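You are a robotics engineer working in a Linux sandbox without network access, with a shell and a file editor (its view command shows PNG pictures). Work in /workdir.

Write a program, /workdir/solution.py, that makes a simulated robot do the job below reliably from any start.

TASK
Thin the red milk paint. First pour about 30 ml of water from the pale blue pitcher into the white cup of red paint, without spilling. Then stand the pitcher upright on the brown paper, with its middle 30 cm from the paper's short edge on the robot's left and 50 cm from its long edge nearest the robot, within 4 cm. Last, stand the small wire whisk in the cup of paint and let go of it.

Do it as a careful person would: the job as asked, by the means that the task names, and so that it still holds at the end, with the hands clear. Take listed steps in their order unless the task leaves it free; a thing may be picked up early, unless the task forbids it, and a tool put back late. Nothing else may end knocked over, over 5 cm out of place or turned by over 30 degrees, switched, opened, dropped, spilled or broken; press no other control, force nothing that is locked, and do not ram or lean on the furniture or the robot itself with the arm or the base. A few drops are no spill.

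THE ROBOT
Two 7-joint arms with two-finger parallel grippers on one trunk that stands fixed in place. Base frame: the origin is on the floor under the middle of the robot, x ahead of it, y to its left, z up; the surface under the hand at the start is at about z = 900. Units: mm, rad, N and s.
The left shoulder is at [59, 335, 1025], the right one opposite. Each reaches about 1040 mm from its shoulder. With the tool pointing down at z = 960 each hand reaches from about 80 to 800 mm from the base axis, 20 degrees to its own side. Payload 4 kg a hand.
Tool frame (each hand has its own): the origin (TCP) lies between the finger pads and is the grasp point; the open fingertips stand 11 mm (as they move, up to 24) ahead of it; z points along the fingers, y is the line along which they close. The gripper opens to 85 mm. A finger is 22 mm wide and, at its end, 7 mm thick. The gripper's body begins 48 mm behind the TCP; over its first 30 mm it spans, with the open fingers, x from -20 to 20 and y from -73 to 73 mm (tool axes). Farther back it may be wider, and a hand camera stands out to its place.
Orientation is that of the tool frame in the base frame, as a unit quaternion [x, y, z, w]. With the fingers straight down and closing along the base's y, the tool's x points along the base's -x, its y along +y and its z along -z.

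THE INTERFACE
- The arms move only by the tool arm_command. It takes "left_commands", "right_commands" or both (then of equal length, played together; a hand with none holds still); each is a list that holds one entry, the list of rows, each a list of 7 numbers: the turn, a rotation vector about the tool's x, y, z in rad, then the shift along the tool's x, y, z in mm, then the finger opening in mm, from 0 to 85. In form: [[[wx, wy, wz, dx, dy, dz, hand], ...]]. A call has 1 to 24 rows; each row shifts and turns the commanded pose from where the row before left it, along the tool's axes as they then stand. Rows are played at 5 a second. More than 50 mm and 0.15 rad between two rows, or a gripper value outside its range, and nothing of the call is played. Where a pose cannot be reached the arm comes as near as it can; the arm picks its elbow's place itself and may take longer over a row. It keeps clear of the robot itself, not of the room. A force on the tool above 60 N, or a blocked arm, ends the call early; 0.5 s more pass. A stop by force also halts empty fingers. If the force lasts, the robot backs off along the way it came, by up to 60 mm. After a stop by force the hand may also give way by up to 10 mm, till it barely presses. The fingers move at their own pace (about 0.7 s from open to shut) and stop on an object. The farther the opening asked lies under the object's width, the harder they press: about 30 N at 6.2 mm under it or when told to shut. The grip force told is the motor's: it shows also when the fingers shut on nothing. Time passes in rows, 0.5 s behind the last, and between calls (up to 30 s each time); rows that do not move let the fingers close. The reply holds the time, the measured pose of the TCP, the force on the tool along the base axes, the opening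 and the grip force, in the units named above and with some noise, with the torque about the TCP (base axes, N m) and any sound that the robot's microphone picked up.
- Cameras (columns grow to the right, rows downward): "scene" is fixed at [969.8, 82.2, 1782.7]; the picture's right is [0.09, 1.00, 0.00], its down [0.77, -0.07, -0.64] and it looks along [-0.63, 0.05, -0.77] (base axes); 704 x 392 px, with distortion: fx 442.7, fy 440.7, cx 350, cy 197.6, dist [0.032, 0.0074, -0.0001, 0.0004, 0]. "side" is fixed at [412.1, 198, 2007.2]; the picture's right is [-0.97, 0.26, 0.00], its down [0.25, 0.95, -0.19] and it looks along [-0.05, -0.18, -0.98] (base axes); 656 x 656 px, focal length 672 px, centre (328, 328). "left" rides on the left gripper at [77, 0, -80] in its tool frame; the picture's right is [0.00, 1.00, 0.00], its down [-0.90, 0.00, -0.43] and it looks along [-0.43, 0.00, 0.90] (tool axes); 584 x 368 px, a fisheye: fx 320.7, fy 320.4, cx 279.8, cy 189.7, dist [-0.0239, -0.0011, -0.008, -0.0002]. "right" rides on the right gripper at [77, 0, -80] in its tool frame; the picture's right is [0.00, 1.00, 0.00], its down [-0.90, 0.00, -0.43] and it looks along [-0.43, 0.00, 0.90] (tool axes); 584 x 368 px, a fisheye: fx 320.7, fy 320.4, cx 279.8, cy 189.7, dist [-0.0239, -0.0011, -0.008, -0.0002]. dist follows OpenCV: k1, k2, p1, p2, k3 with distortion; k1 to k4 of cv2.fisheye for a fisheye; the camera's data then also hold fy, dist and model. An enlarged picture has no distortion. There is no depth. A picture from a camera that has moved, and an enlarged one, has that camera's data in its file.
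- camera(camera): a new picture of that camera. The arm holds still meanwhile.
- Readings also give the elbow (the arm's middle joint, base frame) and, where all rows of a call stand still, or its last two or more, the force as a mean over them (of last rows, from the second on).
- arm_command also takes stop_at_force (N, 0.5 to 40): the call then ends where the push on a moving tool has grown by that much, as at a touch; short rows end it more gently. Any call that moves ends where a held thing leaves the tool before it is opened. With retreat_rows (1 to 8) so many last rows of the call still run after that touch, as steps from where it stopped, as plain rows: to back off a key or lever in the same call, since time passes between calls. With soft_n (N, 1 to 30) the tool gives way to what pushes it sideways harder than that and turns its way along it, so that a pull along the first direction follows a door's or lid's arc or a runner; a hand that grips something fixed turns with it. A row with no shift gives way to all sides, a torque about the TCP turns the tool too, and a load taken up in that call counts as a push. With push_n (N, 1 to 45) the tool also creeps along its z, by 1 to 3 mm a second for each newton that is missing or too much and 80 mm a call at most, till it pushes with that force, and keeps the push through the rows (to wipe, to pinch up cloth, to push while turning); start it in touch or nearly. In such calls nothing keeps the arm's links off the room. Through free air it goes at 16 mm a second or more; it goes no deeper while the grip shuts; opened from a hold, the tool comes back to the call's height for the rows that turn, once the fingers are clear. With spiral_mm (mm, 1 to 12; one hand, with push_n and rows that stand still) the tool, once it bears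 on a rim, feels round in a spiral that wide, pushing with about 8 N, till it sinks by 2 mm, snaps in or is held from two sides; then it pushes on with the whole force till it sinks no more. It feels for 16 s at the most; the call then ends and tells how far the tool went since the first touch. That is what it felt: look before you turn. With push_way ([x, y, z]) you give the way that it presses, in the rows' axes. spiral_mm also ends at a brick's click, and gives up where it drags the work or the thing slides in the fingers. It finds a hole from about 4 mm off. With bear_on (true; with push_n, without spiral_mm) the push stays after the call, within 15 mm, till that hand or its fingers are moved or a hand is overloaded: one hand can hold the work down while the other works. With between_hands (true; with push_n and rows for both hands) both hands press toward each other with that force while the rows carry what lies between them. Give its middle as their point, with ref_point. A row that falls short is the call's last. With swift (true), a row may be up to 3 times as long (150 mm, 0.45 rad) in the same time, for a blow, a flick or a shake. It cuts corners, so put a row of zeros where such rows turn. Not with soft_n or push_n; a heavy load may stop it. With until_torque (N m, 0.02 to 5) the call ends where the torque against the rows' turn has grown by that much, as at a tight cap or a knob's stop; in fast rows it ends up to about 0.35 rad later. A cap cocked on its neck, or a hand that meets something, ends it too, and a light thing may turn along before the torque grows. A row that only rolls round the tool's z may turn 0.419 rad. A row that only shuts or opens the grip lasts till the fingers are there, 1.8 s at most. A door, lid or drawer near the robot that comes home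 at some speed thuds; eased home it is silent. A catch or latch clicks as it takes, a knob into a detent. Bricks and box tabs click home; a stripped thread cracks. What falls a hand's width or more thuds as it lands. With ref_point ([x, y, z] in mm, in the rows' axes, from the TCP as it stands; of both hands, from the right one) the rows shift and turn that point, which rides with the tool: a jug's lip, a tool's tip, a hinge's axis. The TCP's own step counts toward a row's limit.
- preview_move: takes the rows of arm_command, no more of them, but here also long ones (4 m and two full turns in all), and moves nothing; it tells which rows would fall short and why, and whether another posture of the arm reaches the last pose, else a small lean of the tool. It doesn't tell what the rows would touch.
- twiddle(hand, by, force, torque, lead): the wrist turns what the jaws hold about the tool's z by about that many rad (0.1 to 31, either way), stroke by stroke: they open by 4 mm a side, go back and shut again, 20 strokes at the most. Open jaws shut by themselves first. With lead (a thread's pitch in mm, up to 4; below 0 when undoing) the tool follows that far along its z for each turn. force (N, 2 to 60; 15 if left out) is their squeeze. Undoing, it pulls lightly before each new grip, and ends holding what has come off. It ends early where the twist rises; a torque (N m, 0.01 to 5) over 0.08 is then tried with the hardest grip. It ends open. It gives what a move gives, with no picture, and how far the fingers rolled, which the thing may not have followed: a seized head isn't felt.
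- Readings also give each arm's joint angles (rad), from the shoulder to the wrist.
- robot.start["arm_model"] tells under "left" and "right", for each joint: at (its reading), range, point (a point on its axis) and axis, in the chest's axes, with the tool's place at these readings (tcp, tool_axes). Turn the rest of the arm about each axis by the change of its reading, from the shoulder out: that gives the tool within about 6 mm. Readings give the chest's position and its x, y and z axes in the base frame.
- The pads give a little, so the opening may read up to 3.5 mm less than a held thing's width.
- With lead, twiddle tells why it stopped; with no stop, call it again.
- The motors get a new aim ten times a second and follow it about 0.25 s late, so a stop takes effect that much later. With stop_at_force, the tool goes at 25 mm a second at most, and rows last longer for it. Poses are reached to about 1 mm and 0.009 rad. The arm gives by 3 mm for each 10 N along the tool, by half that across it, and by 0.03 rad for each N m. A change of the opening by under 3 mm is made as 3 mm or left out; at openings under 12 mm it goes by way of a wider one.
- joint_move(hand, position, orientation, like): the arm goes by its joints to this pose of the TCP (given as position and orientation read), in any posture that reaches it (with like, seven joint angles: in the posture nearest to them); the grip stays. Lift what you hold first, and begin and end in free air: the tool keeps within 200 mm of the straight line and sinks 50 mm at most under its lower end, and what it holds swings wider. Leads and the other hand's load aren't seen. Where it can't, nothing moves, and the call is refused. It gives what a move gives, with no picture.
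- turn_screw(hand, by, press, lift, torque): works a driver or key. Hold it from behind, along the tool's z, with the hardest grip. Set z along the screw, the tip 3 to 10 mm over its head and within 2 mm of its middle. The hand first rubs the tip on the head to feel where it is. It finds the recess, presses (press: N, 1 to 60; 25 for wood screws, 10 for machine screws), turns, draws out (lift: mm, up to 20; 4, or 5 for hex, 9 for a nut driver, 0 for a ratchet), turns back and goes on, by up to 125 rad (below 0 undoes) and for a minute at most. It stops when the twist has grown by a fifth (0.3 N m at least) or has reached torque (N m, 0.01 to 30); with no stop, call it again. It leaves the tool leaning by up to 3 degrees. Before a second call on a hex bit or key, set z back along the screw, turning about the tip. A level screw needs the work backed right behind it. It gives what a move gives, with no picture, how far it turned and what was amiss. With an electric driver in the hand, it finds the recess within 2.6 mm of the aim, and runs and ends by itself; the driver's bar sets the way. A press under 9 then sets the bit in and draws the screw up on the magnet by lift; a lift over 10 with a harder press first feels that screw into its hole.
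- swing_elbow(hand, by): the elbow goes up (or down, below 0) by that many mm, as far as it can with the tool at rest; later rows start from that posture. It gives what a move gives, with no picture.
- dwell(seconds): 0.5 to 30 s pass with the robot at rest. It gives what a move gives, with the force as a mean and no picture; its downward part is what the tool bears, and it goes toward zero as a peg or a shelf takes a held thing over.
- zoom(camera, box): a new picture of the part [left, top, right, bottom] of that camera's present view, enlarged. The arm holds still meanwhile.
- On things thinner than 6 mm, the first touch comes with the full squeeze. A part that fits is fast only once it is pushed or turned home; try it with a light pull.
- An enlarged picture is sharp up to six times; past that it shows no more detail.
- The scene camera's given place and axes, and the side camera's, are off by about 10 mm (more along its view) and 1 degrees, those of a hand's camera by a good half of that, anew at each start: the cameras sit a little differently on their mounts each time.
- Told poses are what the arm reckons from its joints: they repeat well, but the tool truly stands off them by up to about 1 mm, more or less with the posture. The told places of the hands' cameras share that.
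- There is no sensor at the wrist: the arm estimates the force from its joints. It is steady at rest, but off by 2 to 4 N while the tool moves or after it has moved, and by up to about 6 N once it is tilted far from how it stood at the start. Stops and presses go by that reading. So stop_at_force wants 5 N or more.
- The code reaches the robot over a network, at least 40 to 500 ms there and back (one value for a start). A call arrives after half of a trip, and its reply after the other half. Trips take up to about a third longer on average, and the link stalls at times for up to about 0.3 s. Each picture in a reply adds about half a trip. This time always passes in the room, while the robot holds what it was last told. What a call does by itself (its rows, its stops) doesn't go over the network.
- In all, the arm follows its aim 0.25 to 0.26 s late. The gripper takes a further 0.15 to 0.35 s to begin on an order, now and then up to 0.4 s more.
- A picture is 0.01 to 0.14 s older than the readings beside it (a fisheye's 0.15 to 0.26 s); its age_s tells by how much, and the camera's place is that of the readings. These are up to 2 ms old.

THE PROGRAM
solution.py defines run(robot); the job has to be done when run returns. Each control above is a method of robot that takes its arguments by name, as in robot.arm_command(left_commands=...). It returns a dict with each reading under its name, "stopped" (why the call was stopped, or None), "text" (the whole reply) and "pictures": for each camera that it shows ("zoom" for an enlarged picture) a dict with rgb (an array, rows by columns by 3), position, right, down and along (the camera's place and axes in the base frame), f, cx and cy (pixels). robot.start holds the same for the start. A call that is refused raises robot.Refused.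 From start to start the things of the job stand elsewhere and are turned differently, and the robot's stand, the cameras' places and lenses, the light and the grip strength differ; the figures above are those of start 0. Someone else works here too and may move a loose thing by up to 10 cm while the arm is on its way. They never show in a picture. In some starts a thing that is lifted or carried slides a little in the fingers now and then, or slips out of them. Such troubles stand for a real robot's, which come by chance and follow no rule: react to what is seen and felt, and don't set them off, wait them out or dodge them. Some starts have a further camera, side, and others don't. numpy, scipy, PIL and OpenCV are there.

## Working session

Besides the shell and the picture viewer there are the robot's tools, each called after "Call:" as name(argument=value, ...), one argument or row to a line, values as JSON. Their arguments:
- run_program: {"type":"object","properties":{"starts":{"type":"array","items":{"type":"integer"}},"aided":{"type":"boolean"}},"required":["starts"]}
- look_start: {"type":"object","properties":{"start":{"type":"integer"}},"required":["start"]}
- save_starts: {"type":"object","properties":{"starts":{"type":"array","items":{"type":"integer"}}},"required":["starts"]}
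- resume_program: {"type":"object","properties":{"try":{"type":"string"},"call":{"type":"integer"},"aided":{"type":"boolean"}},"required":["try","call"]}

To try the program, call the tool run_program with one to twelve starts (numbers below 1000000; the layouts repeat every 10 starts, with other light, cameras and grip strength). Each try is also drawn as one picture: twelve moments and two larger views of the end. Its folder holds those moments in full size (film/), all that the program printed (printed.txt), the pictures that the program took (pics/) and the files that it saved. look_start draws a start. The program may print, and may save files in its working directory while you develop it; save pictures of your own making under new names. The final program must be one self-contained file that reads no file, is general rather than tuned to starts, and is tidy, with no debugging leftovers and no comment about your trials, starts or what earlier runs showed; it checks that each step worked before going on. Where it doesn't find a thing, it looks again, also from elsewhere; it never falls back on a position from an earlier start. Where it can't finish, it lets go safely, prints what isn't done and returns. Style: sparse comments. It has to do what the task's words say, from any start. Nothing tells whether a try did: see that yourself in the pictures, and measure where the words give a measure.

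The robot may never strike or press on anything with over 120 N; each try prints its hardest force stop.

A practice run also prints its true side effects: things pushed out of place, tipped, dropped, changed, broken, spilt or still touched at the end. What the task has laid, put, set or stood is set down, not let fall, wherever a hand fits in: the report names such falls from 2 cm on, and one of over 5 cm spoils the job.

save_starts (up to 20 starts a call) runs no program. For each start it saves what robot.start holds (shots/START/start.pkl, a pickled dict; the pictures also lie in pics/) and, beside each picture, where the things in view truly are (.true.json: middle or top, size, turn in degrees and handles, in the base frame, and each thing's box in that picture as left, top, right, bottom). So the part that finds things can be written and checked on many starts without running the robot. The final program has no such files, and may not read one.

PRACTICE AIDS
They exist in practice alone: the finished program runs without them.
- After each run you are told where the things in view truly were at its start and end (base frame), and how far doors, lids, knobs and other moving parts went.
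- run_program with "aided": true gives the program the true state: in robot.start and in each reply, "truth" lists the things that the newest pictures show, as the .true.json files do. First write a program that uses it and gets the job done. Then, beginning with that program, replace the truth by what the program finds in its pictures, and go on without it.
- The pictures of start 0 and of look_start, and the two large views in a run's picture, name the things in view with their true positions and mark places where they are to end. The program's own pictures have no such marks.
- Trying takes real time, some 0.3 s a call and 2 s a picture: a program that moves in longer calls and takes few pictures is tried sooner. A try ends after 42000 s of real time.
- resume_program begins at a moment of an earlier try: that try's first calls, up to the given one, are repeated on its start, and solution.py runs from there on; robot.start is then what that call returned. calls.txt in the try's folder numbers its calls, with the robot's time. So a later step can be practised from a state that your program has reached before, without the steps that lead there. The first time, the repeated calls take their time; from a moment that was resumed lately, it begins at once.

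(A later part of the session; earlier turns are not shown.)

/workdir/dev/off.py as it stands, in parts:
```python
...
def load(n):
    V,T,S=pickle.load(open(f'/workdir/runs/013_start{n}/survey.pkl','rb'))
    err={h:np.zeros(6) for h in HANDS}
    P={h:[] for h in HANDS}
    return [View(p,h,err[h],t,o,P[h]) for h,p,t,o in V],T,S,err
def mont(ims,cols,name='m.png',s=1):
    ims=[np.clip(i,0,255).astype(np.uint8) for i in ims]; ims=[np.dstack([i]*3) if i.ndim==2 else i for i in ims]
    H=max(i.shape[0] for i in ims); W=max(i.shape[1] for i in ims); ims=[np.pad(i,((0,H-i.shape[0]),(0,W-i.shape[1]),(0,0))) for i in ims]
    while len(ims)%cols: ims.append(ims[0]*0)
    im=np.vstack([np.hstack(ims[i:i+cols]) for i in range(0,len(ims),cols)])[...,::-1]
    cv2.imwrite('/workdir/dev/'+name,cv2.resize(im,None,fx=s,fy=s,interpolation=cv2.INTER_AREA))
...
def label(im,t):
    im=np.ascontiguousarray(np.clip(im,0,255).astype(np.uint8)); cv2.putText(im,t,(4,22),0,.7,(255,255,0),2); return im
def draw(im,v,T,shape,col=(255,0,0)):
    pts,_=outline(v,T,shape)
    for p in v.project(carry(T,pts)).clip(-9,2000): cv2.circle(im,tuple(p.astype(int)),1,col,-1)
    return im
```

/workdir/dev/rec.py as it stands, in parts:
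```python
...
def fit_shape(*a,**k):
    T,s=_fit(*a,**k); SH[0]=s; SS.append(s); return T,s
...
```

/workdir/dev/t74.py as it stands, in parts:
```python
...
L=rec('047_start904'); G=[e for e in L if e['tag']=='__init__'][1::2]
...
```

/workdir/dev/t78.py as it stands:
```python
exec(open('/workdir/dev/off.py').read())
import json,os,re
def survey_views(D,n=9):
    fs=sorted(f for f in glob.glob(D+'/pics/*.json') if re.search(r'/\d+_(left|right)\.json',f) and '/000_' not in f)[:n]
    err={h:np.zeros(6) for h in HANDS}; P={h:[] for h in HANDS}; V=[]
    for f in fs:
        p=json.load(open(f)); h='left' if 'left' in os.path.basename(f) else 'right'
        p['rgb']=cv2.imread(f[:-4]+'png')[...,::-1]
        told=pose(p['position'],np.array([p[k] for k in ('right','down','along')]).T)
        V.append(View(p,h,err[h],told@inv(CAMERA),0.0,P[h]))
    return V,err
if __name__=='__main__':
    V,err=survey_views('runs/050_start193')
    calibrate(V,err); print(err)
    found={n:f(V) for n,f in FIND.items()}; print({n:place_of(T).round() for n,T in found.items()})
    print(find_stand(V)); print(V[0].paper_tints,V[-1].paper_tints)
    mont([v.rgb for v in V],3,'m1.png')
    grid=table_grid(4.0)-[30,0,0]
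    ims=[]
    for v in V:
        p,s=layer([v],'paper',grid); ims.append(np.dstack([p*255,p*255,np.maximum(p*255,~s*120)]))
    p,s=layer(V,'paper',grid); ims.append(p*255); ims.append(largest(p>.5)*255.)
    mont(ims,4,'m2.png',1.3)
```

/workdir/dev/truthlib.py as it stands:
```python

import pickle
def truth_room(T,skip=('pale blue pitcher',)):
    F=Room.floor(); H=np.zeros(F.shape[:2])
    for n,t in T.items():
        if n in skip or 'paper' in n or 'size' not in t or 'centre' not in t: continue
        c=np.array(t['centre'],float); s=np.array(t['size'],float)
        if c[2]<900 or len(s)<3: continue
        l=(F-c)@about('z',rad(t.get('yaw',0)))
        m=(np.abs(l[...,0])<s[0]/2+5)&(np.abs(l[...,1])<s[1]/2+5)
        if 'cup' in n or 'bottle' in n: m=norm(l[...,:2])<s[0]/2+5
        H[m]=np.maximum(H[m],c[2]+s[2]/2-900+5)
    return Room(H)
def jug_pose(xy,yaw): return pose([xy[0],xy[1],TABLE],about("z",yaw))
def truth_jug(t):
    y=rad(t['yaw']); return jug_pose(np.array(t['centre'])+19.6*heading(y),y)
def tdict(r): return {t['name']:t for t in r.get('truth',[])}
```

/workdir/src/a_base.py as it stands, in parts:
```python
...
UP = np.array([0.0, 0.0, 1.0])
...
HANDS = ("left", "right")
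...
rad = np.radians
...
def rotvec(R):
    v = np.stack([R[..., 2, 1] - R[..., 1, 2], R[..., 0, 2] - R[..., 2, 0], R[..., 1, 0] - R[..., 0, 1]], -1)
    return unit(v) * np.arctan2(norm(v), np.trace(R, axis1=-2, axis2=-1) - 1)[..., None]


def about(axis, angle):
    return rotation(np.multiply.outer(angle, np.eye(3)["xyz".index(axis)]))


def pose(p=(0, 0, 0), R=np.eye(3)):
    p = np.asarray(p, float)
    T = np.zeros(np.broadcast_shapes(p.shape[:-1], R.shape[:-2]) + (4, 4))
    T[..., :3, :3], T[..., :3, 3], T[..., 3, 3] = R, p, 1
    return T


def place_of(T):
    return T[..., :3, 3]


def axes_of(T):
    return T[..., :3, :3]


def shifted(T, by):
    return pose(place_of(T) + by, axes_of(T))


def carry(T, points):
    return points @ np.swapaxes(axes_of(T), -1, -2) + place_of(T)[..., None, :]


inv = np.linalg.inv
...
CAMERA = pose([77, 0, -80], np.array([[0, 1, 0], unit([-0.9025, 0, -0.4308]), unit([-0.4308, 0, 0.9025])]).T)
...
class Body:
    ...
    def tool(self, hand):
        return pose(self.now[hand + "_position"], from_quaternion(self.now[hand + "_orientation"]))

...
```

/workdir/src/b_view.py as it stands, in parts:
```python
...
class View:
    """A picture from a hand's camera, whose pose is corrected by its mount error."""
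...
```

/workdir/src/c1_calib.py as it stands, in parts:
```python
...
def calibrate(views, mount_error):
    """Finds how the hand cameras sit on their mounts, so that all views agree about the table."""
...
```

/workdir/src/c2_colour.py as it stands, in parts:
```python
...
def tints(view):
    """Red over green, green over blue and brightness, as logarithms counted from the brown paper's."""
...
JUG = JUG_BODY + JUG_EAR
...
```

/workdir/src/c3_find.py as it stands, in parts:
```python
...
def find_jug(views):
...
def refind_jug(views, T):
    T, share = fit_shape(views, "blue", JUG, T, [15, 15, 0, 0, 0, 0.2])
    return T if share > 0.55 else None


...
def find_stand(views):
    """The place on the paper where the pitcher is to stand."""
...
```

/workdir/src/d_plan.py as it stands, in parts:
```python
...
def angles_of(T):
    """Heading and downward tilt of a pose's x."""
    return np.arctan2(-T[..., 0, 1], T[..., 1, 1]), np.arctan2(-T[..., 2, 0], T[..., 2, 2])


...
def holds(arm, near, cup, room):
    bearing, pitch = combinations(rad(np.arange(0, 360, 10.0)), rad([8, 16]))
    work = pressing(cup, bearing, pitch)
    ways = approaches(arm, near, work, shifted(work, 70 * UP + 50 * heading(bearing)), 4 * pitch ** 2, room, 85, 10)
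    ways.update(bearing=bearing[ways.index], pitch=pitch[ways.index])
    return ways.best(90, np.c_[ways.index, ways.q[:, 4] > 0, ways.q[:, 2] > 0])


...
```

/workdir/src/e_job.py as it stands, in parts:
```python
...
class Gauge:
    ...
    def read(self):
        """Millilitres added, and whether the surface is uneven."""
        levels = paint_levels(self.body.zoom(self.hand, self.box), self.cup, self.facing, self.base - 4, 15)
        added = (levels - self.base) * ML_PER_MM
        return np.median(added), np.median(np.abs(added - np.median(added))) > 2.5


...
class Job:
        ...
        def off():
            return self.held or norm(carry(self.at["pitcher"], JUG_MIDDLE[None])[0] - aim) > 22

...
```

```bash
cd /workdir && cat > dev/t83.py <<'EOF'
__name__='x'; exec(open('/workdir/dev/t78.py').read())
D='runs/053_start528'
V,err=survey_views(D); calibrate(V,err); find_stand(V)
def lv(n,op):
    f=D+'/pics/'+n+'.json'; p=json.load(open(f)); h=n[4:]; p['rgb']=cv2.imread(f[:-4]+'png')[...,::-1]
    told=pose(p['position'],np.array([p[k] for k in ('right','down','along')]).T)
    return View(p,h,err[h],told@inv(CAMERA),op,[v for v in V if v.camera==h][0].paper_tints)
T=find_jug(V); print(place_of(T),np.degrees(angles_of(T)))
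ims=[]
for n in ('089_left','091_left','104_left','111_left','113_left'):
    v=lv(n,85); T2=refind_jug([v],T); print(n,None if T2 is None else (place_of(T2).round(1),np.degrees(angles_of(T2)).round(1)))
    if T2 is not None: T=T2
    ims.append(label(draw(np.ascontiguousarray(v.rgb.astype(np.uint8)),v,T,JUG),n))
v=lv('119_left',60)
taken=inv(T)@shifted(v.tool,-22*UP); grip=taken
print(place_of(taken))
for n in ('119_left','122_left','125_left','127_left','189_left'):
    v=lv(n,60); tool=v.tool
    guesses = [(taken, 0.4, 0.0)] + [(grip @ pose(R=about("y", swing)), 1.0, 0.06 + 0.4 * abs(swing)) for swing in rad([0, -10, 10, -20, 20])]
    best=.68
    for g,looseness,doubt in guesses:
        shape = [carry(inv(g), part) for part in JUG]
        TT, share = fit_shape([v], "blue", shape, tool, looseness * np.array([5, 2, 6, 0.06, 0.15, 0.06]))
        gg=g@inv(TT)@tool; s=inv(taken)@gg
        print('  ',n,round(share,2),round(share-doubt,2),place_of(s).round(1),np.degrees(rotvec(axes_of(s))).round(1))
        if share-doubt>best: best,grip=share-doubt,gg
    s=inv(taken)@grip; print(n,place_of(s).round(1),np.degrees(rotvec(axes_of(s))).round(1))
    ims.append(label(draw(np.ascontiguousarray(v.rgb.astype(np.uint8)),v,tool@inv(grip),JUG),n))
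mont(ims[3:],3,'m1.png')
EOF
python3 dev/t83.py
```

```text
[653.91242064 250.97202808 900.        ] [-70.09963458  -0.        ]
089_left None
091_left None
104_left None
111_left None
113_left None
[ -4.4898037  -29.50376099 115.94419772]
   119_left 0.0 0.0 [-0. -0.  0.] [-0. -0. -0.]
   119_left 0.0 -0.06 [-0. -0.  0.] [-0. -0. -0.]
   119_left 0.0 -0.13 [-0. -0.  0.] [ -0. -10.   0.]
   119_left 0.0 -0.13 [-0. -0.  0.] [-0. 10. -0.]
   119_left 0.0 -0.2 [-0.  0.  0.] [ -0. -20.  -0.]
   119_left 0.0 -0.2 [-0.  0.  0.] [-0. 20. -0.]
119_left [0. 0. 0.] [ 0. -0. -0.]
   122_left 0.34 0.34 [-52.5   1.1 -20.9] [  4.8 -22.6  -0. ]
   122_left 0.28 0.22 [-46.   -4.1 -18.2] [  1.1 -23.   -0.7]
   122_left 0.2 0.07 [-8.7  0.1 -2.7] [ -3.1 -32.7  -1.5]
   122_left 0.2 0.07 [-37.5  -1.5  -5.7] [ -5.  -25.1  -0.7]
   122_left 0.19 -0.01 [-8.3  0.  -0.9] [ -4.1 -32.3  -1.1]
   122_left 0.3 0.1 [-39.8   0.7  -3.2] [ -6.4 -26.4   2.5]
122_left [0. 0. 0.] [ 0. -0. -0.]
   125_left 0.23 0.23 [-8.6 -5.3 -0.4] [-1.3 -5.5  2.6]
   125_left 0.24 0.18 [-7.1 -1.4 -5.4] [ 2.2 -6.8  3.5]
   125_left 0.22 0.09 [-5.9 -0.9 -2.4] [  5.5 -12.2   0.3]
   125_left 0.29 0.16 [ -3.8  -0.6 -18. ] [-0.6 -7.2  2.7]
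   125_left 0.09 -0.11 [-0.8  9.4 -1.4] [ -1.6 -29.2   1.1]
   125_left 0.15 -0.05 [ -7.9 -15.6  -2.8] [-6.5 18.9  5.3]
125_left [0. 0. 0.] [ 0. -0. -0.]
   127_left 0.11 0.11 [ 3.3 20.2 -1.6] [-0.   0.8 -7.6]
   127_left 0.11 0.05 [  4.9  24.4 -10.7] [ 0.1 -0.6 -6.7]
   127_left 0.06 -0.07 [ 2.1 -0.2 -2.1] [  0.3 -13.9   0.7]
   127_left 0.06 -0.07 [ 7.2  1.4 -2. ] [ 2.8  4.5 14.2]
   127_left 0.04 -0.16 [-0.5 -0.1  0.2] [  1.9 -16.5  -1.2]
   127_left 0.06 -0.14 [ 1.4 -0.   3. ] [-2.9  5.9  0.2]
127_left [0. 0. 0.] [ 0. -0. -0.]
   189_left 0.1 0.1 [1.2 6.5 3.2] [-0.2 -7.7  0.1]
   189_left 0.08 0.02 [ 4.1  1.9 -1.5] [-5.2 -8.8  3.6]
   189_left 0.11 -0.02 [ 1.1 -4.9 -6.7] [-31.5  -6.   -4.1]
   189_left 0.18 0.05 [ 17.2 -14.4  12.1] [30.1 23.1 11.2]
   189_left 0.1 -0.1 [1.1 2.6 0.6] [  8.4 -11.6  -1. ]
   189_left 0.08 -0.12 [ 9.   1.  -0.6] [ 0.6 14.3  4.2]
189_left [0. 0. 0.] [ 0. -0. -0.]
```

```bash
cd /workdir && sed -i "s/^T=find_jug(V);/T=find_jug([lv(n,85) for n in ('104_left','111_left','113_left')]);/; s/for n in ('089_left','091_left','104_left'/for n in ('104_left'/; s/ims\[3:\]/ims/" dev/t83.py && python3 dev/t83.py
```

```text
[550.51422591 261.1242713  900.        ] [167.86926515  -0.        ]
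104_left (array([550.6, 261.2, 900. ]), array([168.1,  -0. ]))
111_left (array([550.5, 261.1, 900. ]), array([167.9,  -0. ]))
113_left (array([550.5, 261.1, 900. ]), array([167.8,  -0. ]))
[-75.87525023  -0.13020656 115.94419772]
   119_left 0.79 0.79 [-0.2 -2.1  1. ] [-1.2 -1.3  0.2]
   119_left 0.8 0.74 [ 0.  -2.4  0.9] [-1.5 -1.5  0.1]
   119_left 0.8 0.67 [ 0.2 -2.6  0.8] [-1.6 -1.6  0. ]
   119_left 0.81 0.68 [-0.3 -2.2  1.2] [-1.2 -1.3  0.3]
   119_left 0.87 0.67 [ 1.7 -3.3 -0.4] [-2.6 -2.4 -0.7]
   119_left 0.77 0.57 [  4.5  -5.3 -25.5] [-8.8  5.5 -5.7]
119_left [-0.2 -2.1  1. ] [-1.2 -1.3  0.2]
   122_left 0.7 0.7 [ 23.6  -5.  -13.5] [  2.    3.8 -17.9]
   122_left 0.7 0.64 [ 24.4  -5.  -14.1] [  2.1   3.9 -18.4]
   122_left 0.74 0.62 [  0.1  -5.5 -18.5] [-5.1 -8.8  5.2]
   122_left 0.71 0.58 [ 24.6  -5.4 -14.2] [  1.9   4.  -18.7]
   122_left 0.73 0.53 [  0.3  -5.7 -18.1] [-5.3 -9.2  5.2]
   122_left 0.67 0.47 [ 24.5 -30.4 -41.3] [-20.6  -2.9 -16.4]
122_left [ 23.6  -5.  -13.5] [  2.    3.8 -17.9]
   125_left 0.62 0.62 [-2.5 -0.1 -6.3] [  2.2 -12.7   8.3]
   125_left 0.64 0.58 [ 22.6  -5.7 -11.5] [  2.9   3.7 -17.4]
   125_left 0.62 0.49 [ 21.2  -5.8 -10.1] [  2.8   3.5 -16.4]
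   125_left 0.65 0.52 [ 22.8  -5.8 -11.9] [  2.8   3.7 -17.5]
   125_left 0.63 0.43 [  6.7  -4.4 -10.3] [ -2.4 -16.7   4.9]
   125_left 0.65 0.45 [ 19.8 -12.7 -53.4] [ -9.6   6.9 -18.2]
125_left [ 23.6  -5.  -13.5] [  2.    3.8 -17.9]
   127_left 0.59 0.59 [ -5.5  -1.8 -22.6] [-1.8 -3.3  5.1]
   127_left 0.5 0.44 [ 19.7  -4.4 -15.4] [  2.    1.9 -15.1]
   127_left 0.43 0.3 [ 23.8  -6.5 -13.8] [  0.8  -2.3 -15.5]
   127_left 0.49 0.36 [ 19.7  -4.6 -15.2] [  2.    2.  -15.2]
   127_left 0.46 0.26 [  0.9  -7.  -18.8] [-4.7 -9.5  4.4]
   127_left 0.3 0.1 [  3.   -2.9 -52.3] [ 4.8 16.8 -9.1]
127_left [ 23.6  -5.  -13.5] [  2.    3.8 -17.9]
   189_left 0.64 0.64 [ 18.2  -1.3 -15.6] [ -0.5   3.6 -15.8]
   189_left 0.67 0.61 [ 23.7  -7.8 -22.5] [ -5.2   2.1 -19.1]
   189_left 0.6 0.47 [ 26.4  -6.  -15.4] [ -2.6  -1.7 -18.4]
   189_left 0.64 0.51 [ 20.7  -7.1 -23.3] [ -5.3   4.2 -18.4]
   189_left 0.59 0.39 [ 29.1  -6.3 -14. ] [ -2.4  -3.7 -19. ]
   189_left 0.62 0.42 [ 16.4 -14.8 -57.2] [-16.1   6.3 -17.9]
189_left [ 23.6  -5.  -13.5] [  2.    3.8 -17.9]
```

View /workdir/dev/m1.png

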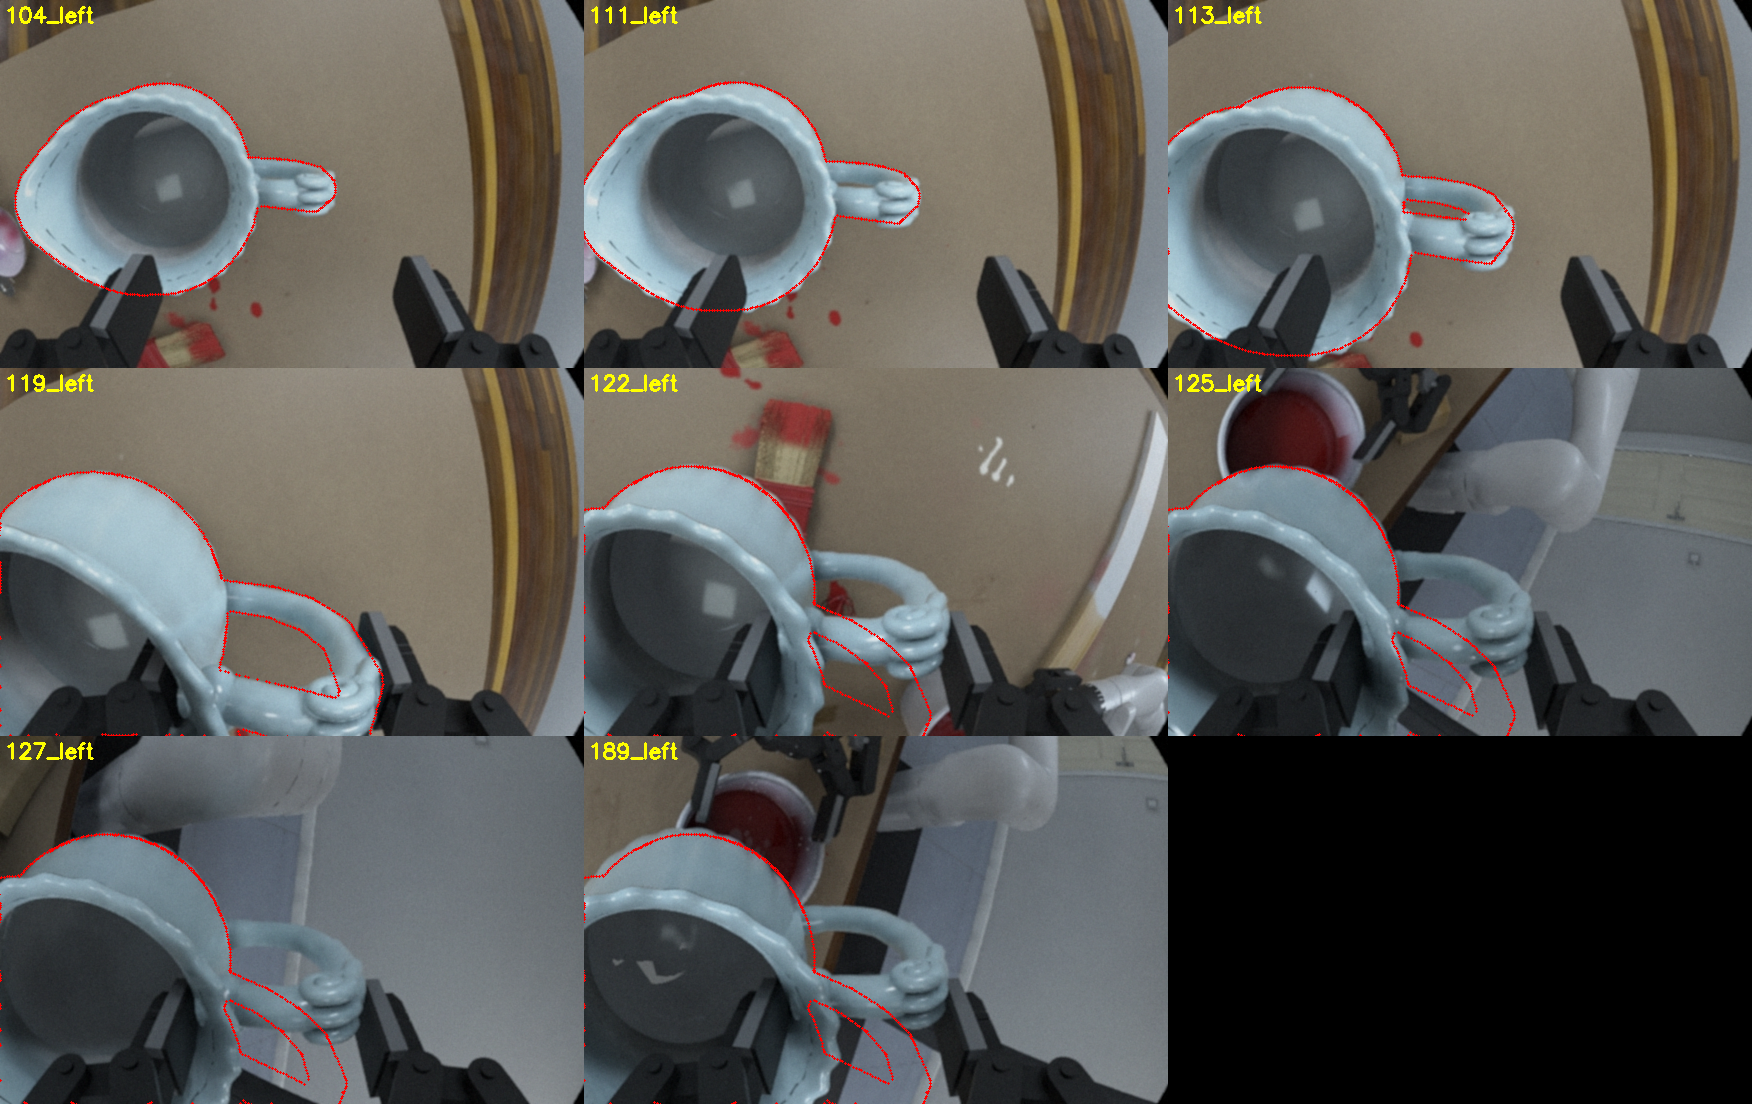

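```bash
cd /workdir && ls runs/*/log.pkl | sed 's/_start.*//' | sort | uniq -c; cat dev/rec.py; sed -n 140,282p src/d_plan.py; nproc
```

```text
      1 runs/002
      1 runs/003
      1 runs/005
      1 runs/006
      4 runs/023
      2 runs/024
      3 runs/025
      7 runs/026
      7 runs/027
      3 runs/028
     11 runs/029
      7 runs/030
     12 runs/032
     12 runs/033
     10 runs/034
     10 runs/035
     12 runs/036
     10 runs/037
     10 runs/038
      8 runs/039
     10 runs/040
     12 runs/041
     10 runs/042
     12 runs/044
     12 runs/045
     10 runs/047
      4 runs/048

import pickle,sys,time,traceback
np.set_printoptions(linewidth=200,suppress=True,precision=2)
FL=[0,0]; LOG=[]; TRUTH={}; JOB=[]; VIEWS=[]
def tjug():
    t=TRUTH.get('pale blue pitcher'); return t and (np.array(t['centre'],float),t['yaw'],t['tilt'])
def say(*a): print('%5.1f'%JOB[0].body.now['time'],*a)
_call=Body.call
CALLS=[]
def call(self,name,**a):
    t0=time.time(); s0=self.now['time']; f=sys._getframe(1); st=[]
    while f and len(st)<7: st.append(f.f_code.co_name); f=f.f_back
    try: r=_call(self,name,**a); CALLS.append((s0,self.now['time'],time.time()-t0,name,[x for x in st if x not in('g','<lambda>','<listcomp>')]))
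    except self.robot.Refused as e: say('REFUSED',name,str(e)[:120]); raise
    for t in r.get('truth',[]) or []: TRUTH[t['name']]=t
    if r.get('stopped'): say('STOP',name,str(r['stopped'])[:80])
    j=JOB[0]
    if j.hold is not None and j.unloaded is not None:
        f=self.force(j.holder)[2]-j.unloaded; z=self.tool(j.holder)[2,3]
        if abs(f-FL[0])>3 or abs(z-FL[1])>.7: say('Fz %.1f z %.1f'%(f,z),name,list(a)[-1]); FL[:]=f,z
    if 'sound' in r.get('text','') or 'heard' in r.get('text',''): say('SOUND',[l for l in r['text'].splitlines() if 'sound' in l or 'heard' in l])
    return r
Body.call=call
_view=Body.view
def view(self,camera,p):
    v=_view(self,camera,p); j=JOB[0]; f=sys._getframe(2); tag=f.f_code.co_name if f.f_code.co_name[0]!='<' else f.f_back.f_code.co_name
    LOG.append(dict(tag=tag,time=self.now['time'],camera=camera,pic={**p,'rgb':cv2.imencode('.png',np.ascontiguousarray(p['rgb']))[1]},err=self.mount_error[camera],tools={h:self.tool(h) for h in HANDS},opening={h:self.opening(h) for h in HANDS},q={h:self.joints(h) for h in HANDS},truth=dict(TRUTH),at=dict(j.at),held=j.held,grip=j.grip,bearing=None if j.hold is None else j.hold.bearing))
    return v
Body.view=view
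_fit=fit_shape; SH=[0]
SS=[]
def fit_shape(*a,**k):
    T,s=_fit(*a,**k); SH[0]=s; SS.append(s); return T,s
def errs(name,T):
    if name=='pitcher' and tjug():
        c,y,t=tjug(); yaw,tilt=angles_of(T); return 'err %s yaw %.1f tilt %.1f/%d'%(np.round((carry(T,np.array([[-19.6,0,78.]]))[0]-c)@about('z',yaw),1),np.degrees(wrap(yaw-rad(y))),np.degrees(np.arccos(min(T[2,2],1))),t)
    t=TRUTH.get({'cup':'paint cup','whisk':'mini whisk'}.get(name))
    if t: return 'err %s tilt %s'%(np.round(carry(T,np.array([[36.5 if name=='whisk' else 0,0,0]]))[0,:2]-t['centre'][:2],1),t['tilt'])
    return ''
def wrapm(cls,name,after=None,before=None):
    f=getattr(cls,name)
    def g(self,*a,**k):
        if before: before(self,*a)
        r=f(self,*a,**k)
        if after: after(self,r,*a)
        return r
    setattr(cls,name,g)
D=lambda a:np.round(np.degrees(wrap(np.array(a)))).astype(int)
wrapm(Job,'__init__',lambda s,r,*a:JOB.append(s))
wrapm(Job,'survey',lambda s,r:say('survey',len(LOG),*[n+' '+errs(n,T) for n,T in s.at.items()],s.stand.round()))
wrapm(Job,'confirm',lambda s,r,h,n:say('confirm',n,errs(n,s.at[n]),'share %.2f'%SH[0] if n!='cup' else ''))
wrapm(Job,'search',lambda s,r,h,n,x:say('search',n,errs(n,s.at[n])),lambda s,h,n,x:say('searching',n,'share %.2f'%SH[0]))
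wrapm(Job,'see_grip',lambda s,r,*h:say('grip',errs('pitcher',s.pose_of('pitcher')),'sh',(np.array(SS[-6:])*100).astype(int),'turn',np.degrees(rotvec(axes_of(s.grip@inv(s.taken)))).round(1),'mm %.1f'%norm(place_of(inv(s.taken)@s.grip)),'open',s.body.opening(s.worker),'z %.0f'%(place_of(s.pose_of('pitcher'))[2]-TABLE)))
G0=[None]
def _lv(s): G0[0]=s.grip
wrapm(Job,'level_jug',None,_lv)
wrapm(Job,'rated_holds',lambda s,r,J:say('holds',D(angles_of(J)[0]),D(r.bearing[:1]),r.merit[:1]))
wrapm(Job,'press',lambda s,r:say('press',D(s.hold.bearing),D(s.hold.pitch),s.body.force(s.holder),s.unloaded))
wrapm(Job,'travel',lambda s,r,h,w:say('travel',h,None if r is None else {k:(D(r[k]).tolist() if k in('yaw','handle','roll','bearing') else round(float(r[k]),2)) for k in('index','yaw','handle','roll','bearing','ease','cost') if k in r}) if r is None or 'index' in r else None)
WAY=[None]
def _pl(s,r,n,*p):
    WAY[0]=r; say('way',n,{k:(D(r[k]).tolist() if k in('yaw','handle','roll') else round(float(r[k]),2)) for k in('yaw','swing','handle','roll','ease','cost') if k in r},'open',s.body.opening(s.worker))
wrapm(Job,'planned',_pl)
wrapm(Job,'set_down',lambda s,r,T:say('set down dz %.1f'%(place_of(s.body.tool(s.worker)@inv(s.grip))[2]-place_of(T)[2])))
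wrapm(Job,'stand_whisk',lambda s,r:say('whisk share %.2f'%SH[0],TRUTH.get('mini whisk'),TRUTH.get('paint cup')))
def _rd(s,r):
    j=JOB[0]; c=TRUTH.get('paint cup',{}); say('gauge tilt %.1f'%np.degrees(angles_of(j.pose_of('pitcher'))[1]),'ml %.1f'%r[0]+'~'*int(r[1]),'Fz %.0f'%(j.body.force(j.holder)[2]-j.unloaded),j.body.opening(j.worker),c.get('centre'),c.get('tilt'),'real %.0f'%(time.time()-T0))
_read=Gauge.read
wrapm(Gauge,'read',_rd)
GA=[]
wrapm(Stream,'weigh',lambda s,r,t,*a:say('stream brink %.1f out %.1f churn %d beat %.1f'%(np.degrees(s.likely(s.brink)),s.likely(s.after(t)),s.likely(s.churns),2*t)))
wrapm(Stream,'settle',None,lambda s,a:say('SETTLE %.1f expected %.1f'%(a,s.likely(s.out))))
wrapm(Gauge,'__init__',lambda s,r,*a:(GA.append(s),say('base %.1f'%np.median(s.base))))
def _fin(s,r):
    if GA and s.hold is not None: say('FINAL ml %.1f'%_read(GA[0])[0],'reckoned %.1f'%s.poured)
wrapm(Job,'stand_jug',_fin)
wrapm(Job,'free_cup',lambda s,r:say('freed real %.0f'%(time.time()-T0)))
if DRY:
    def meter(self,yaw):
        self.move(self.worker,[pouring(self.at['cup'],yaw,FIRST_TILT)@self.grip],5,turn=.02); g=Gauge(self.body,self.holder,self.at['cup'],self.hold.bearing)
        self.tilt=FIRST_TILT; self.tip(yaw,rad(44),.03); g.read(); self.tip(yaw,FIRST_TILT,.03); self.poured=30
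    Job.meter=meter
_att=attempt
def attempt(*a):
    try: return _att(*a)
    except Exception as e:
        if not isinstance(e,Trouble): traceback.print_exc(file=sys.stdout)
        raise
_run=run
def run(robot):
    global T0
    T0=time.time(); out=sys.stdout; sys.stdout=open('out.txt','w',buffering=1)
    for t in robot.start.get('truth',[]) or []: TRUTH[t['name']]=t
    try: _run(robot)
    except Exception: traceback.print_exc(file=sys.stdout)
    finally:
        say('end real %.1f min'%((time.time()-T0)/60)); sys.stdout=out; pickle.dump(LOG,open('log.pkl','wb')); pickle.dump(CALLS,open('calls.pkl','wb'))
            new, reached = arm.solve(paths[live, step], q[live], 4)
            reached &= np.abs(new - q[live]).max(1) < 0.9
            ease[live] = np.minimum(ease[live], np.where(reached, ease_of(arm, new, room, opening, fingers), -1))
            q[live] = new
        postures[:, step] = q
    return postures, ease


def approaches(arm, near, work, ready, cost, room, opening, tries=60):
    """Ways to the work poses: by the joints to an entry posture, then straight to ready and on to the work."""
    q, i = arm.postures(work, near, tries)
    work, ready, low = work[i], ready[i], np.arange(len(i)) % 3 == 2
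    inward = unit((arm.shoulder - place_of(ready)) * [1, 1, 0])
    entry = shifted(ready, np.where(low[:, None], 5 * UP + 25 * inward, 50 * UP + 30 * inward))
    paths = np.concatenate([work[None], blend(work, ready, 3), blend(ready, entry, 1)]).swapaxes(0, 1)
    postures, ease = track(arm, q, np.ones(len(q)), paths, room, opening, False)
    return Ways(index=i, q=q, entry=postures[:, -1], approach=postures, ready=ready, ease=ease, cost=cost[i] + 0.1 * low)


def grasps(arm, near, name, T, room, misses=0):
    if name == "pitcher":
        side, lean = combinations([1, -1], rad([0, -13, 13, -19, 19]))
        grips, cost = np.array(list(map(jug_grip, side, lean))), (lean / rad(22)) ** 4
    else:
        side, lean, roll = combinations([1, -1], rad([0, 20, -18]), rad([0, -15, 15]))
        along = (-27, -35, -18)[misses % 3]
        grips = pose(R=about("x", roll)) @ [pinch([along, 0, 17 + 15 * abs(r)], s, l) for s, l, r in zip(side, lean, roll)]
        cost = 1.2 * lean ** 2 + 0.2 * (lean < 0) + 2 * np.abs(roll)
    ways = approaches(arm, near, T @ grips, T @ grips @ pose([0, 0, -GRIPS[name].back]), cost, room, GRIPS[name].open)
    ways["grip"] = grips[ways.index]
    if name == "pitcher":
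        ways["ease"] = np.minimum(ways.ease, (ways.q[:, 3] - LIFTING_BEND) / 0.2)
    return ways.best(110, np.c_[ways.index, ways.q[:, [0, 2, 4]] * 3])


def holds(arm, near, cup, room):
    bearing, pitch = combinations(rad(np.arange(0, 360, 10.0)), rad([8, 16]))
    work = pressing(cup, bearing, pitch)
    ways = approaches(arm, near, work, shifted(work, 70 * UP + 50 * heading(bearing)), 4 * pitch ** 2, room, 85, 10)
    ways.update(bearing=bearing[ways.index], pitch=pitch[ways.index])
    return ways.best(90, np.c_[ways.index, ways.q[:, 4] > 0, ways.q[:, 2] > 0])


def jug_routes(start, ends, swing, bow, room, steps=14):
    """Pitcher paths that turn by swing and bow sideways; between their ends they are upright and as low as can be."""
    t = np.arange(steps + 1) / steps
    (yaw, first), (_, last) = angles_of(start), angles_of(ends)
    leaving, arriving = ramp(t, 0.55, 0.2), ramp(t, 0.45, 0.8)
    R = about("z", yaw + np.outer(swing, np.minimum(t / 0.9, 1))) @ about("y", first * leaving + np.outer(last, arriving))
    a, b = carry(start, JUG_CENTRE[None]), carry(ends, JUG_CENTRE[None])
    places = a + (b - a) * t[:, None] + np.cross(UP, unit(b - a)) * np.outer(bow, np.sin(np.pi * t))[..., None]
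    low = TABLE + CARRY_HEIGHT + JUG_CENTRE[2]
    places[..., 2] = low + np.maximum(a[..., 2] - low, 0) * leaving + np.maximum(b[..., 2] - low, 0) * arriving
    paths = pose(places - R @ JUG_CENTRE, R)
    lifts = np.array([0, 15, 30, 45, 60.0])
    clear = [room.gap_of("pitcher", shifted(paths, lift * UP)) > 12 for lift in lifts[:-1]]
    lift = lifts[np.argmax(clear + [np.ones_like(clear[0])], 0)]
    lift[:, [0, -1]] *= np.c_[first + 0 * last, last] < rad(20)
    lift[:, 1:-1] = ndimage.maximum_filter1d(lift, 3, axis=1)[:, 1:-1]
    paths = shifted(paths, lift[..., None] * UP)
    return Ways(path=paths, swing=swing, ease=np.minimum(room.gap_of("pitcher", paths[:, 1:-1]).min(1) / 10, 1),
                cost=lift.mean(1) / 200 + np.abs(bow) / 2000 + np.abs(swing) / 40)


SWINGS, BOWS = combinations(rad(np.arange(-300, 301, 12.0)), [0, -90, 90, -180, 180])


def carried(arm, ways, routes, room, name, back):
    """Each grasp with each route that the arm can follow and then draw back from; in batches, to spare memory."""
    found = []
    for batch in np.array_split(np.arange(len(ways.ease)), len(ways.ease) // 5 + 1):
        both = ways(batch).times(routes)
        tools = both.path @ both.grip[:, None]
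        tools = np.concatenate([tools, tools[:, -1:] @ pose([0, 0, -back])], 1)
        postures, ease = track(arm, both.q, both.ease, tools, room, GRIPS[name].held)
        found.append(Ways(both, postures=postures, ease=ease)(ease > 0))
    return Ways({key: np.concatenate([part[key] for part in found]) for key in found[0]})


def pours(arm, ways, jug, cup, room):
    yaw = angles_of(jug)[0] + SWINGS
    tipping = pouring(cup, yaw[:, None], TILTS)
    routes = jug_routes(jug, tipping[:, 0], SWINGS, BOWS, room.including("cup", cup))
    routes.update(yaw=yaw, path=np.concatenate([routes.path, tipping[:, 1:]], 1),
                  ease=np.minimum(routes.ease, room.gap_of("pitcher", tipping).min(1) / 10))
    return carried(arm, ways, routes.best(200), room.including("cup", cup), "pitcher", 0)


def placings(arm, ways, jug, spot, room):
    turned = about("z", angles_of(jug)[0] + SWINGS)
    ends = pose(spot - turned @ JUG_MIDDLE, turned)
    routes = jug_routes(jug, ends, SWINGS, BOWS, room)
    routes["path"] = np.concatenate([routes.path, ends[:, None]], 1)
    return carried(arm, ways, routes.best(200), room, "pitcher", 65)


def slides(arm, near, jug, room):
    """Ways to pinch the pitcher's handle and slide it over the table to where it is easily taken."""
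    side, lean = combinations([1, -1], rad([-40, -20, 0, 25, 50]))
    grips = np.array([pinch([-90, 0, 135], *option) for option in zip(side, lean)])
    work = jug @ grips
    ways = approaches(arm, near, work, work @ pose([0, 0, -80]), 0.2 * lean ** 2, room.including("pitcher", jug), 50)
    ways["grip"] = grips[ways.index]
    inward = arm.shoulder - place_of(jug)
    length, bearing, swing = combinations([60, 120], np.arctan2(inward[1], inward[0]) + rad([-50, 0, 50]), rad([-60, -30, 0, 30, 60]))
    ends = pose(place_of(jug) + length[:, None] * heading(bearing), axes_of(jug) @ about("z", swing))
    paths = blend(jug, ends, 5).swapaxes(0, 1)
    merits = np.array([grasps(arm, near, "pitcher", end, room).top for end in ends])
    ease = np.minimum(room.gap_of("pitcher", shifted(paths, CARRY_HEIGHT * UP)).min(1) / 4 - 3, 1)
    routes = Ways(path=paths, ease=ease, cost=length / 800 + np.abs(swing) / 8 - merits)
    return carried(arm, ways.best(40, np.c_[ways.index, ways.q[:, [0, 2, 4]] * 1.5]), routes, room, "pitcher", 80)


def dips(arm, ways, whisk, cup, room):
    bearing, roll = combinations(rad(np.arange(0, 360, 15.0)), rad([0, -25, 25, -50, 50]))
    lifted = shifted(whisk, 130 * UP)
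    over, *inside = [whisk_in_cup(cup, bearing, roll, above) for above in (123, 63, 15, 0)]
    paths = np.concatenate([[lifted + 0 * over], blend(lifted, over, 8), inside]).swapaxes(0, 1)
    ease = np.minimum(room.gap_of("whisk", paths[:, :-2]).min(1) / 12, 1)
    routes = Ways(handle=bearing, roll=roll, path=paths, ease=ease, cost=0.15 * roll ** 2)
    return carried(arm, ways.best(24, np.c_[ways.index, ways.q[:, [0, 2, 4]] * 1.5]), routes, room, "whisk", 60)


def handle_clears(handle, bearing):
    return np.abs(wrap(handle - bearing)) > rad(112)


def leaving_room(ways, holder, worker, name, options):
    """Adds to each hold's cost what it takes from the other arm's best way with that thing."""
    balls = holder.balls(ways.q)[:, 3:]
    postures = np.concatenate([options.approach[:, ::2], options.postures], 1)
    path = options.path[:, :-2] if name == "whisk" else options.path
    links = worker.balls(postures.reshape(-1, 7), GRIPS[name].held)[:, 5:].reshape(len(postures), postures.shape[1] * 20, 3)
    thing = carry(path, BALLS[name][:, :3]).reshape(len(path), path.shape[1] * len(BALLS[name]), 3)
    swept = np.concatenate([links, thing], 1)
    radii = np.r_[np.tile(BALL_RADII[5:] + 8, postures.shape[1]), np.tile(BALLS[name][:, 3], path.shape[1])]
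    merits = np.zeros(len(balls))
    for k, own in enumerate(balls):
        ease = np.minimum(options.ease, gap_between(swept, radii, own, BALL_RADII[3:]) / 22)
        if name == "whisk":
            ease[~handle_clears(options.handle, ways.bearing[k])] = -1
        merits[k] = Ways(options, ease=ease).top
    return Ways(ways, leaves=merits, cost=ways.cost + (1 - merits) * (1 if name == "pitcher" else 0.4))
2
```

```bash
cd /workdir && cat > dev/t84.py <<'EOF'
exec(open('/workdir/dev/off.py').read())
import os
out=[]
for f in sorted(glob.glob('runs/0[34]*/log.pkl')):
    run=f.split('/')[1]
    if run[:3]<'033': continue
    try: L=pickle.load(open(f,'rb'))
    except Exception as e: print(run,e); continue
    P={h:[] for h in HANDS}
    mk=lambda e:View({**e['pic'],'rgb':cv2.imdecode(e['pic']['rgb'],1)},e['camera'],e['err'],e['tools'][e['camera']],e['opening'][e['camera']],P[e['camera']])
    for e in L[:9]: tints(mk(e))
    hold=None
    for e in L:
        if e['tag']=='see_grip':
            if hold is None: hold=dict(run=run,taken=e['grip'],P=list(P[e['camera']]),es=[]); out.append(hold)
            hold['es'].append({k:e[k] for k in ('pic','camera','err','tools','opening','grip','time','truth')})
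        elif e['held']!='pitcher': hold=None
print(len(out),sum(len(h['es']) for h in out))
pickle.dump(out,open('dev/holds.pkl','wb'))
EOF
time python3 dev/t84.py; ls -la dev/holds.pkl
```

```text
Traceback (most recent call last):
  File "/workdir/dev/t84.py", line 11, in <module>
    for e in L[:9]: tints(mk(e))
                          ~~^^^
  File "/workdir/dev/t84.py", line 10, in <lambda>
    mk=lambda e:View({**e['pic'],'rgb':cv2.imdecode(e['pic']['rgb'],1)},e['camera'],e['err'],e['tools'][e['camera']],e['opening'][e['camera']],P[e['camera']])
                        ~^^^^^^^
TypeError: tuple indices must be integers or slices, not str

real	0m0.479s
user	0m0.581s
sys	0m0.056s
ls: cannot access 'dev/holds.pkl': No such file or directory
```

```bash
cd /workdir && sed -i "s/    P={h:\[\] for h in HANDS}/    if not L or not isinstance(L[0],dict): continue\n    P={h:[] for h in HANDS}/" dev/t84.py && time python3 dev/t84.py; ls -la dev/holds.pkl
```

```text
115 604
-rw-r--r-- 1 agent agent 171732495 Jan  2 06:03 dev/holds.pkl
real	0m57.058s
user	0m48.639s
sys	0m4.203s
```

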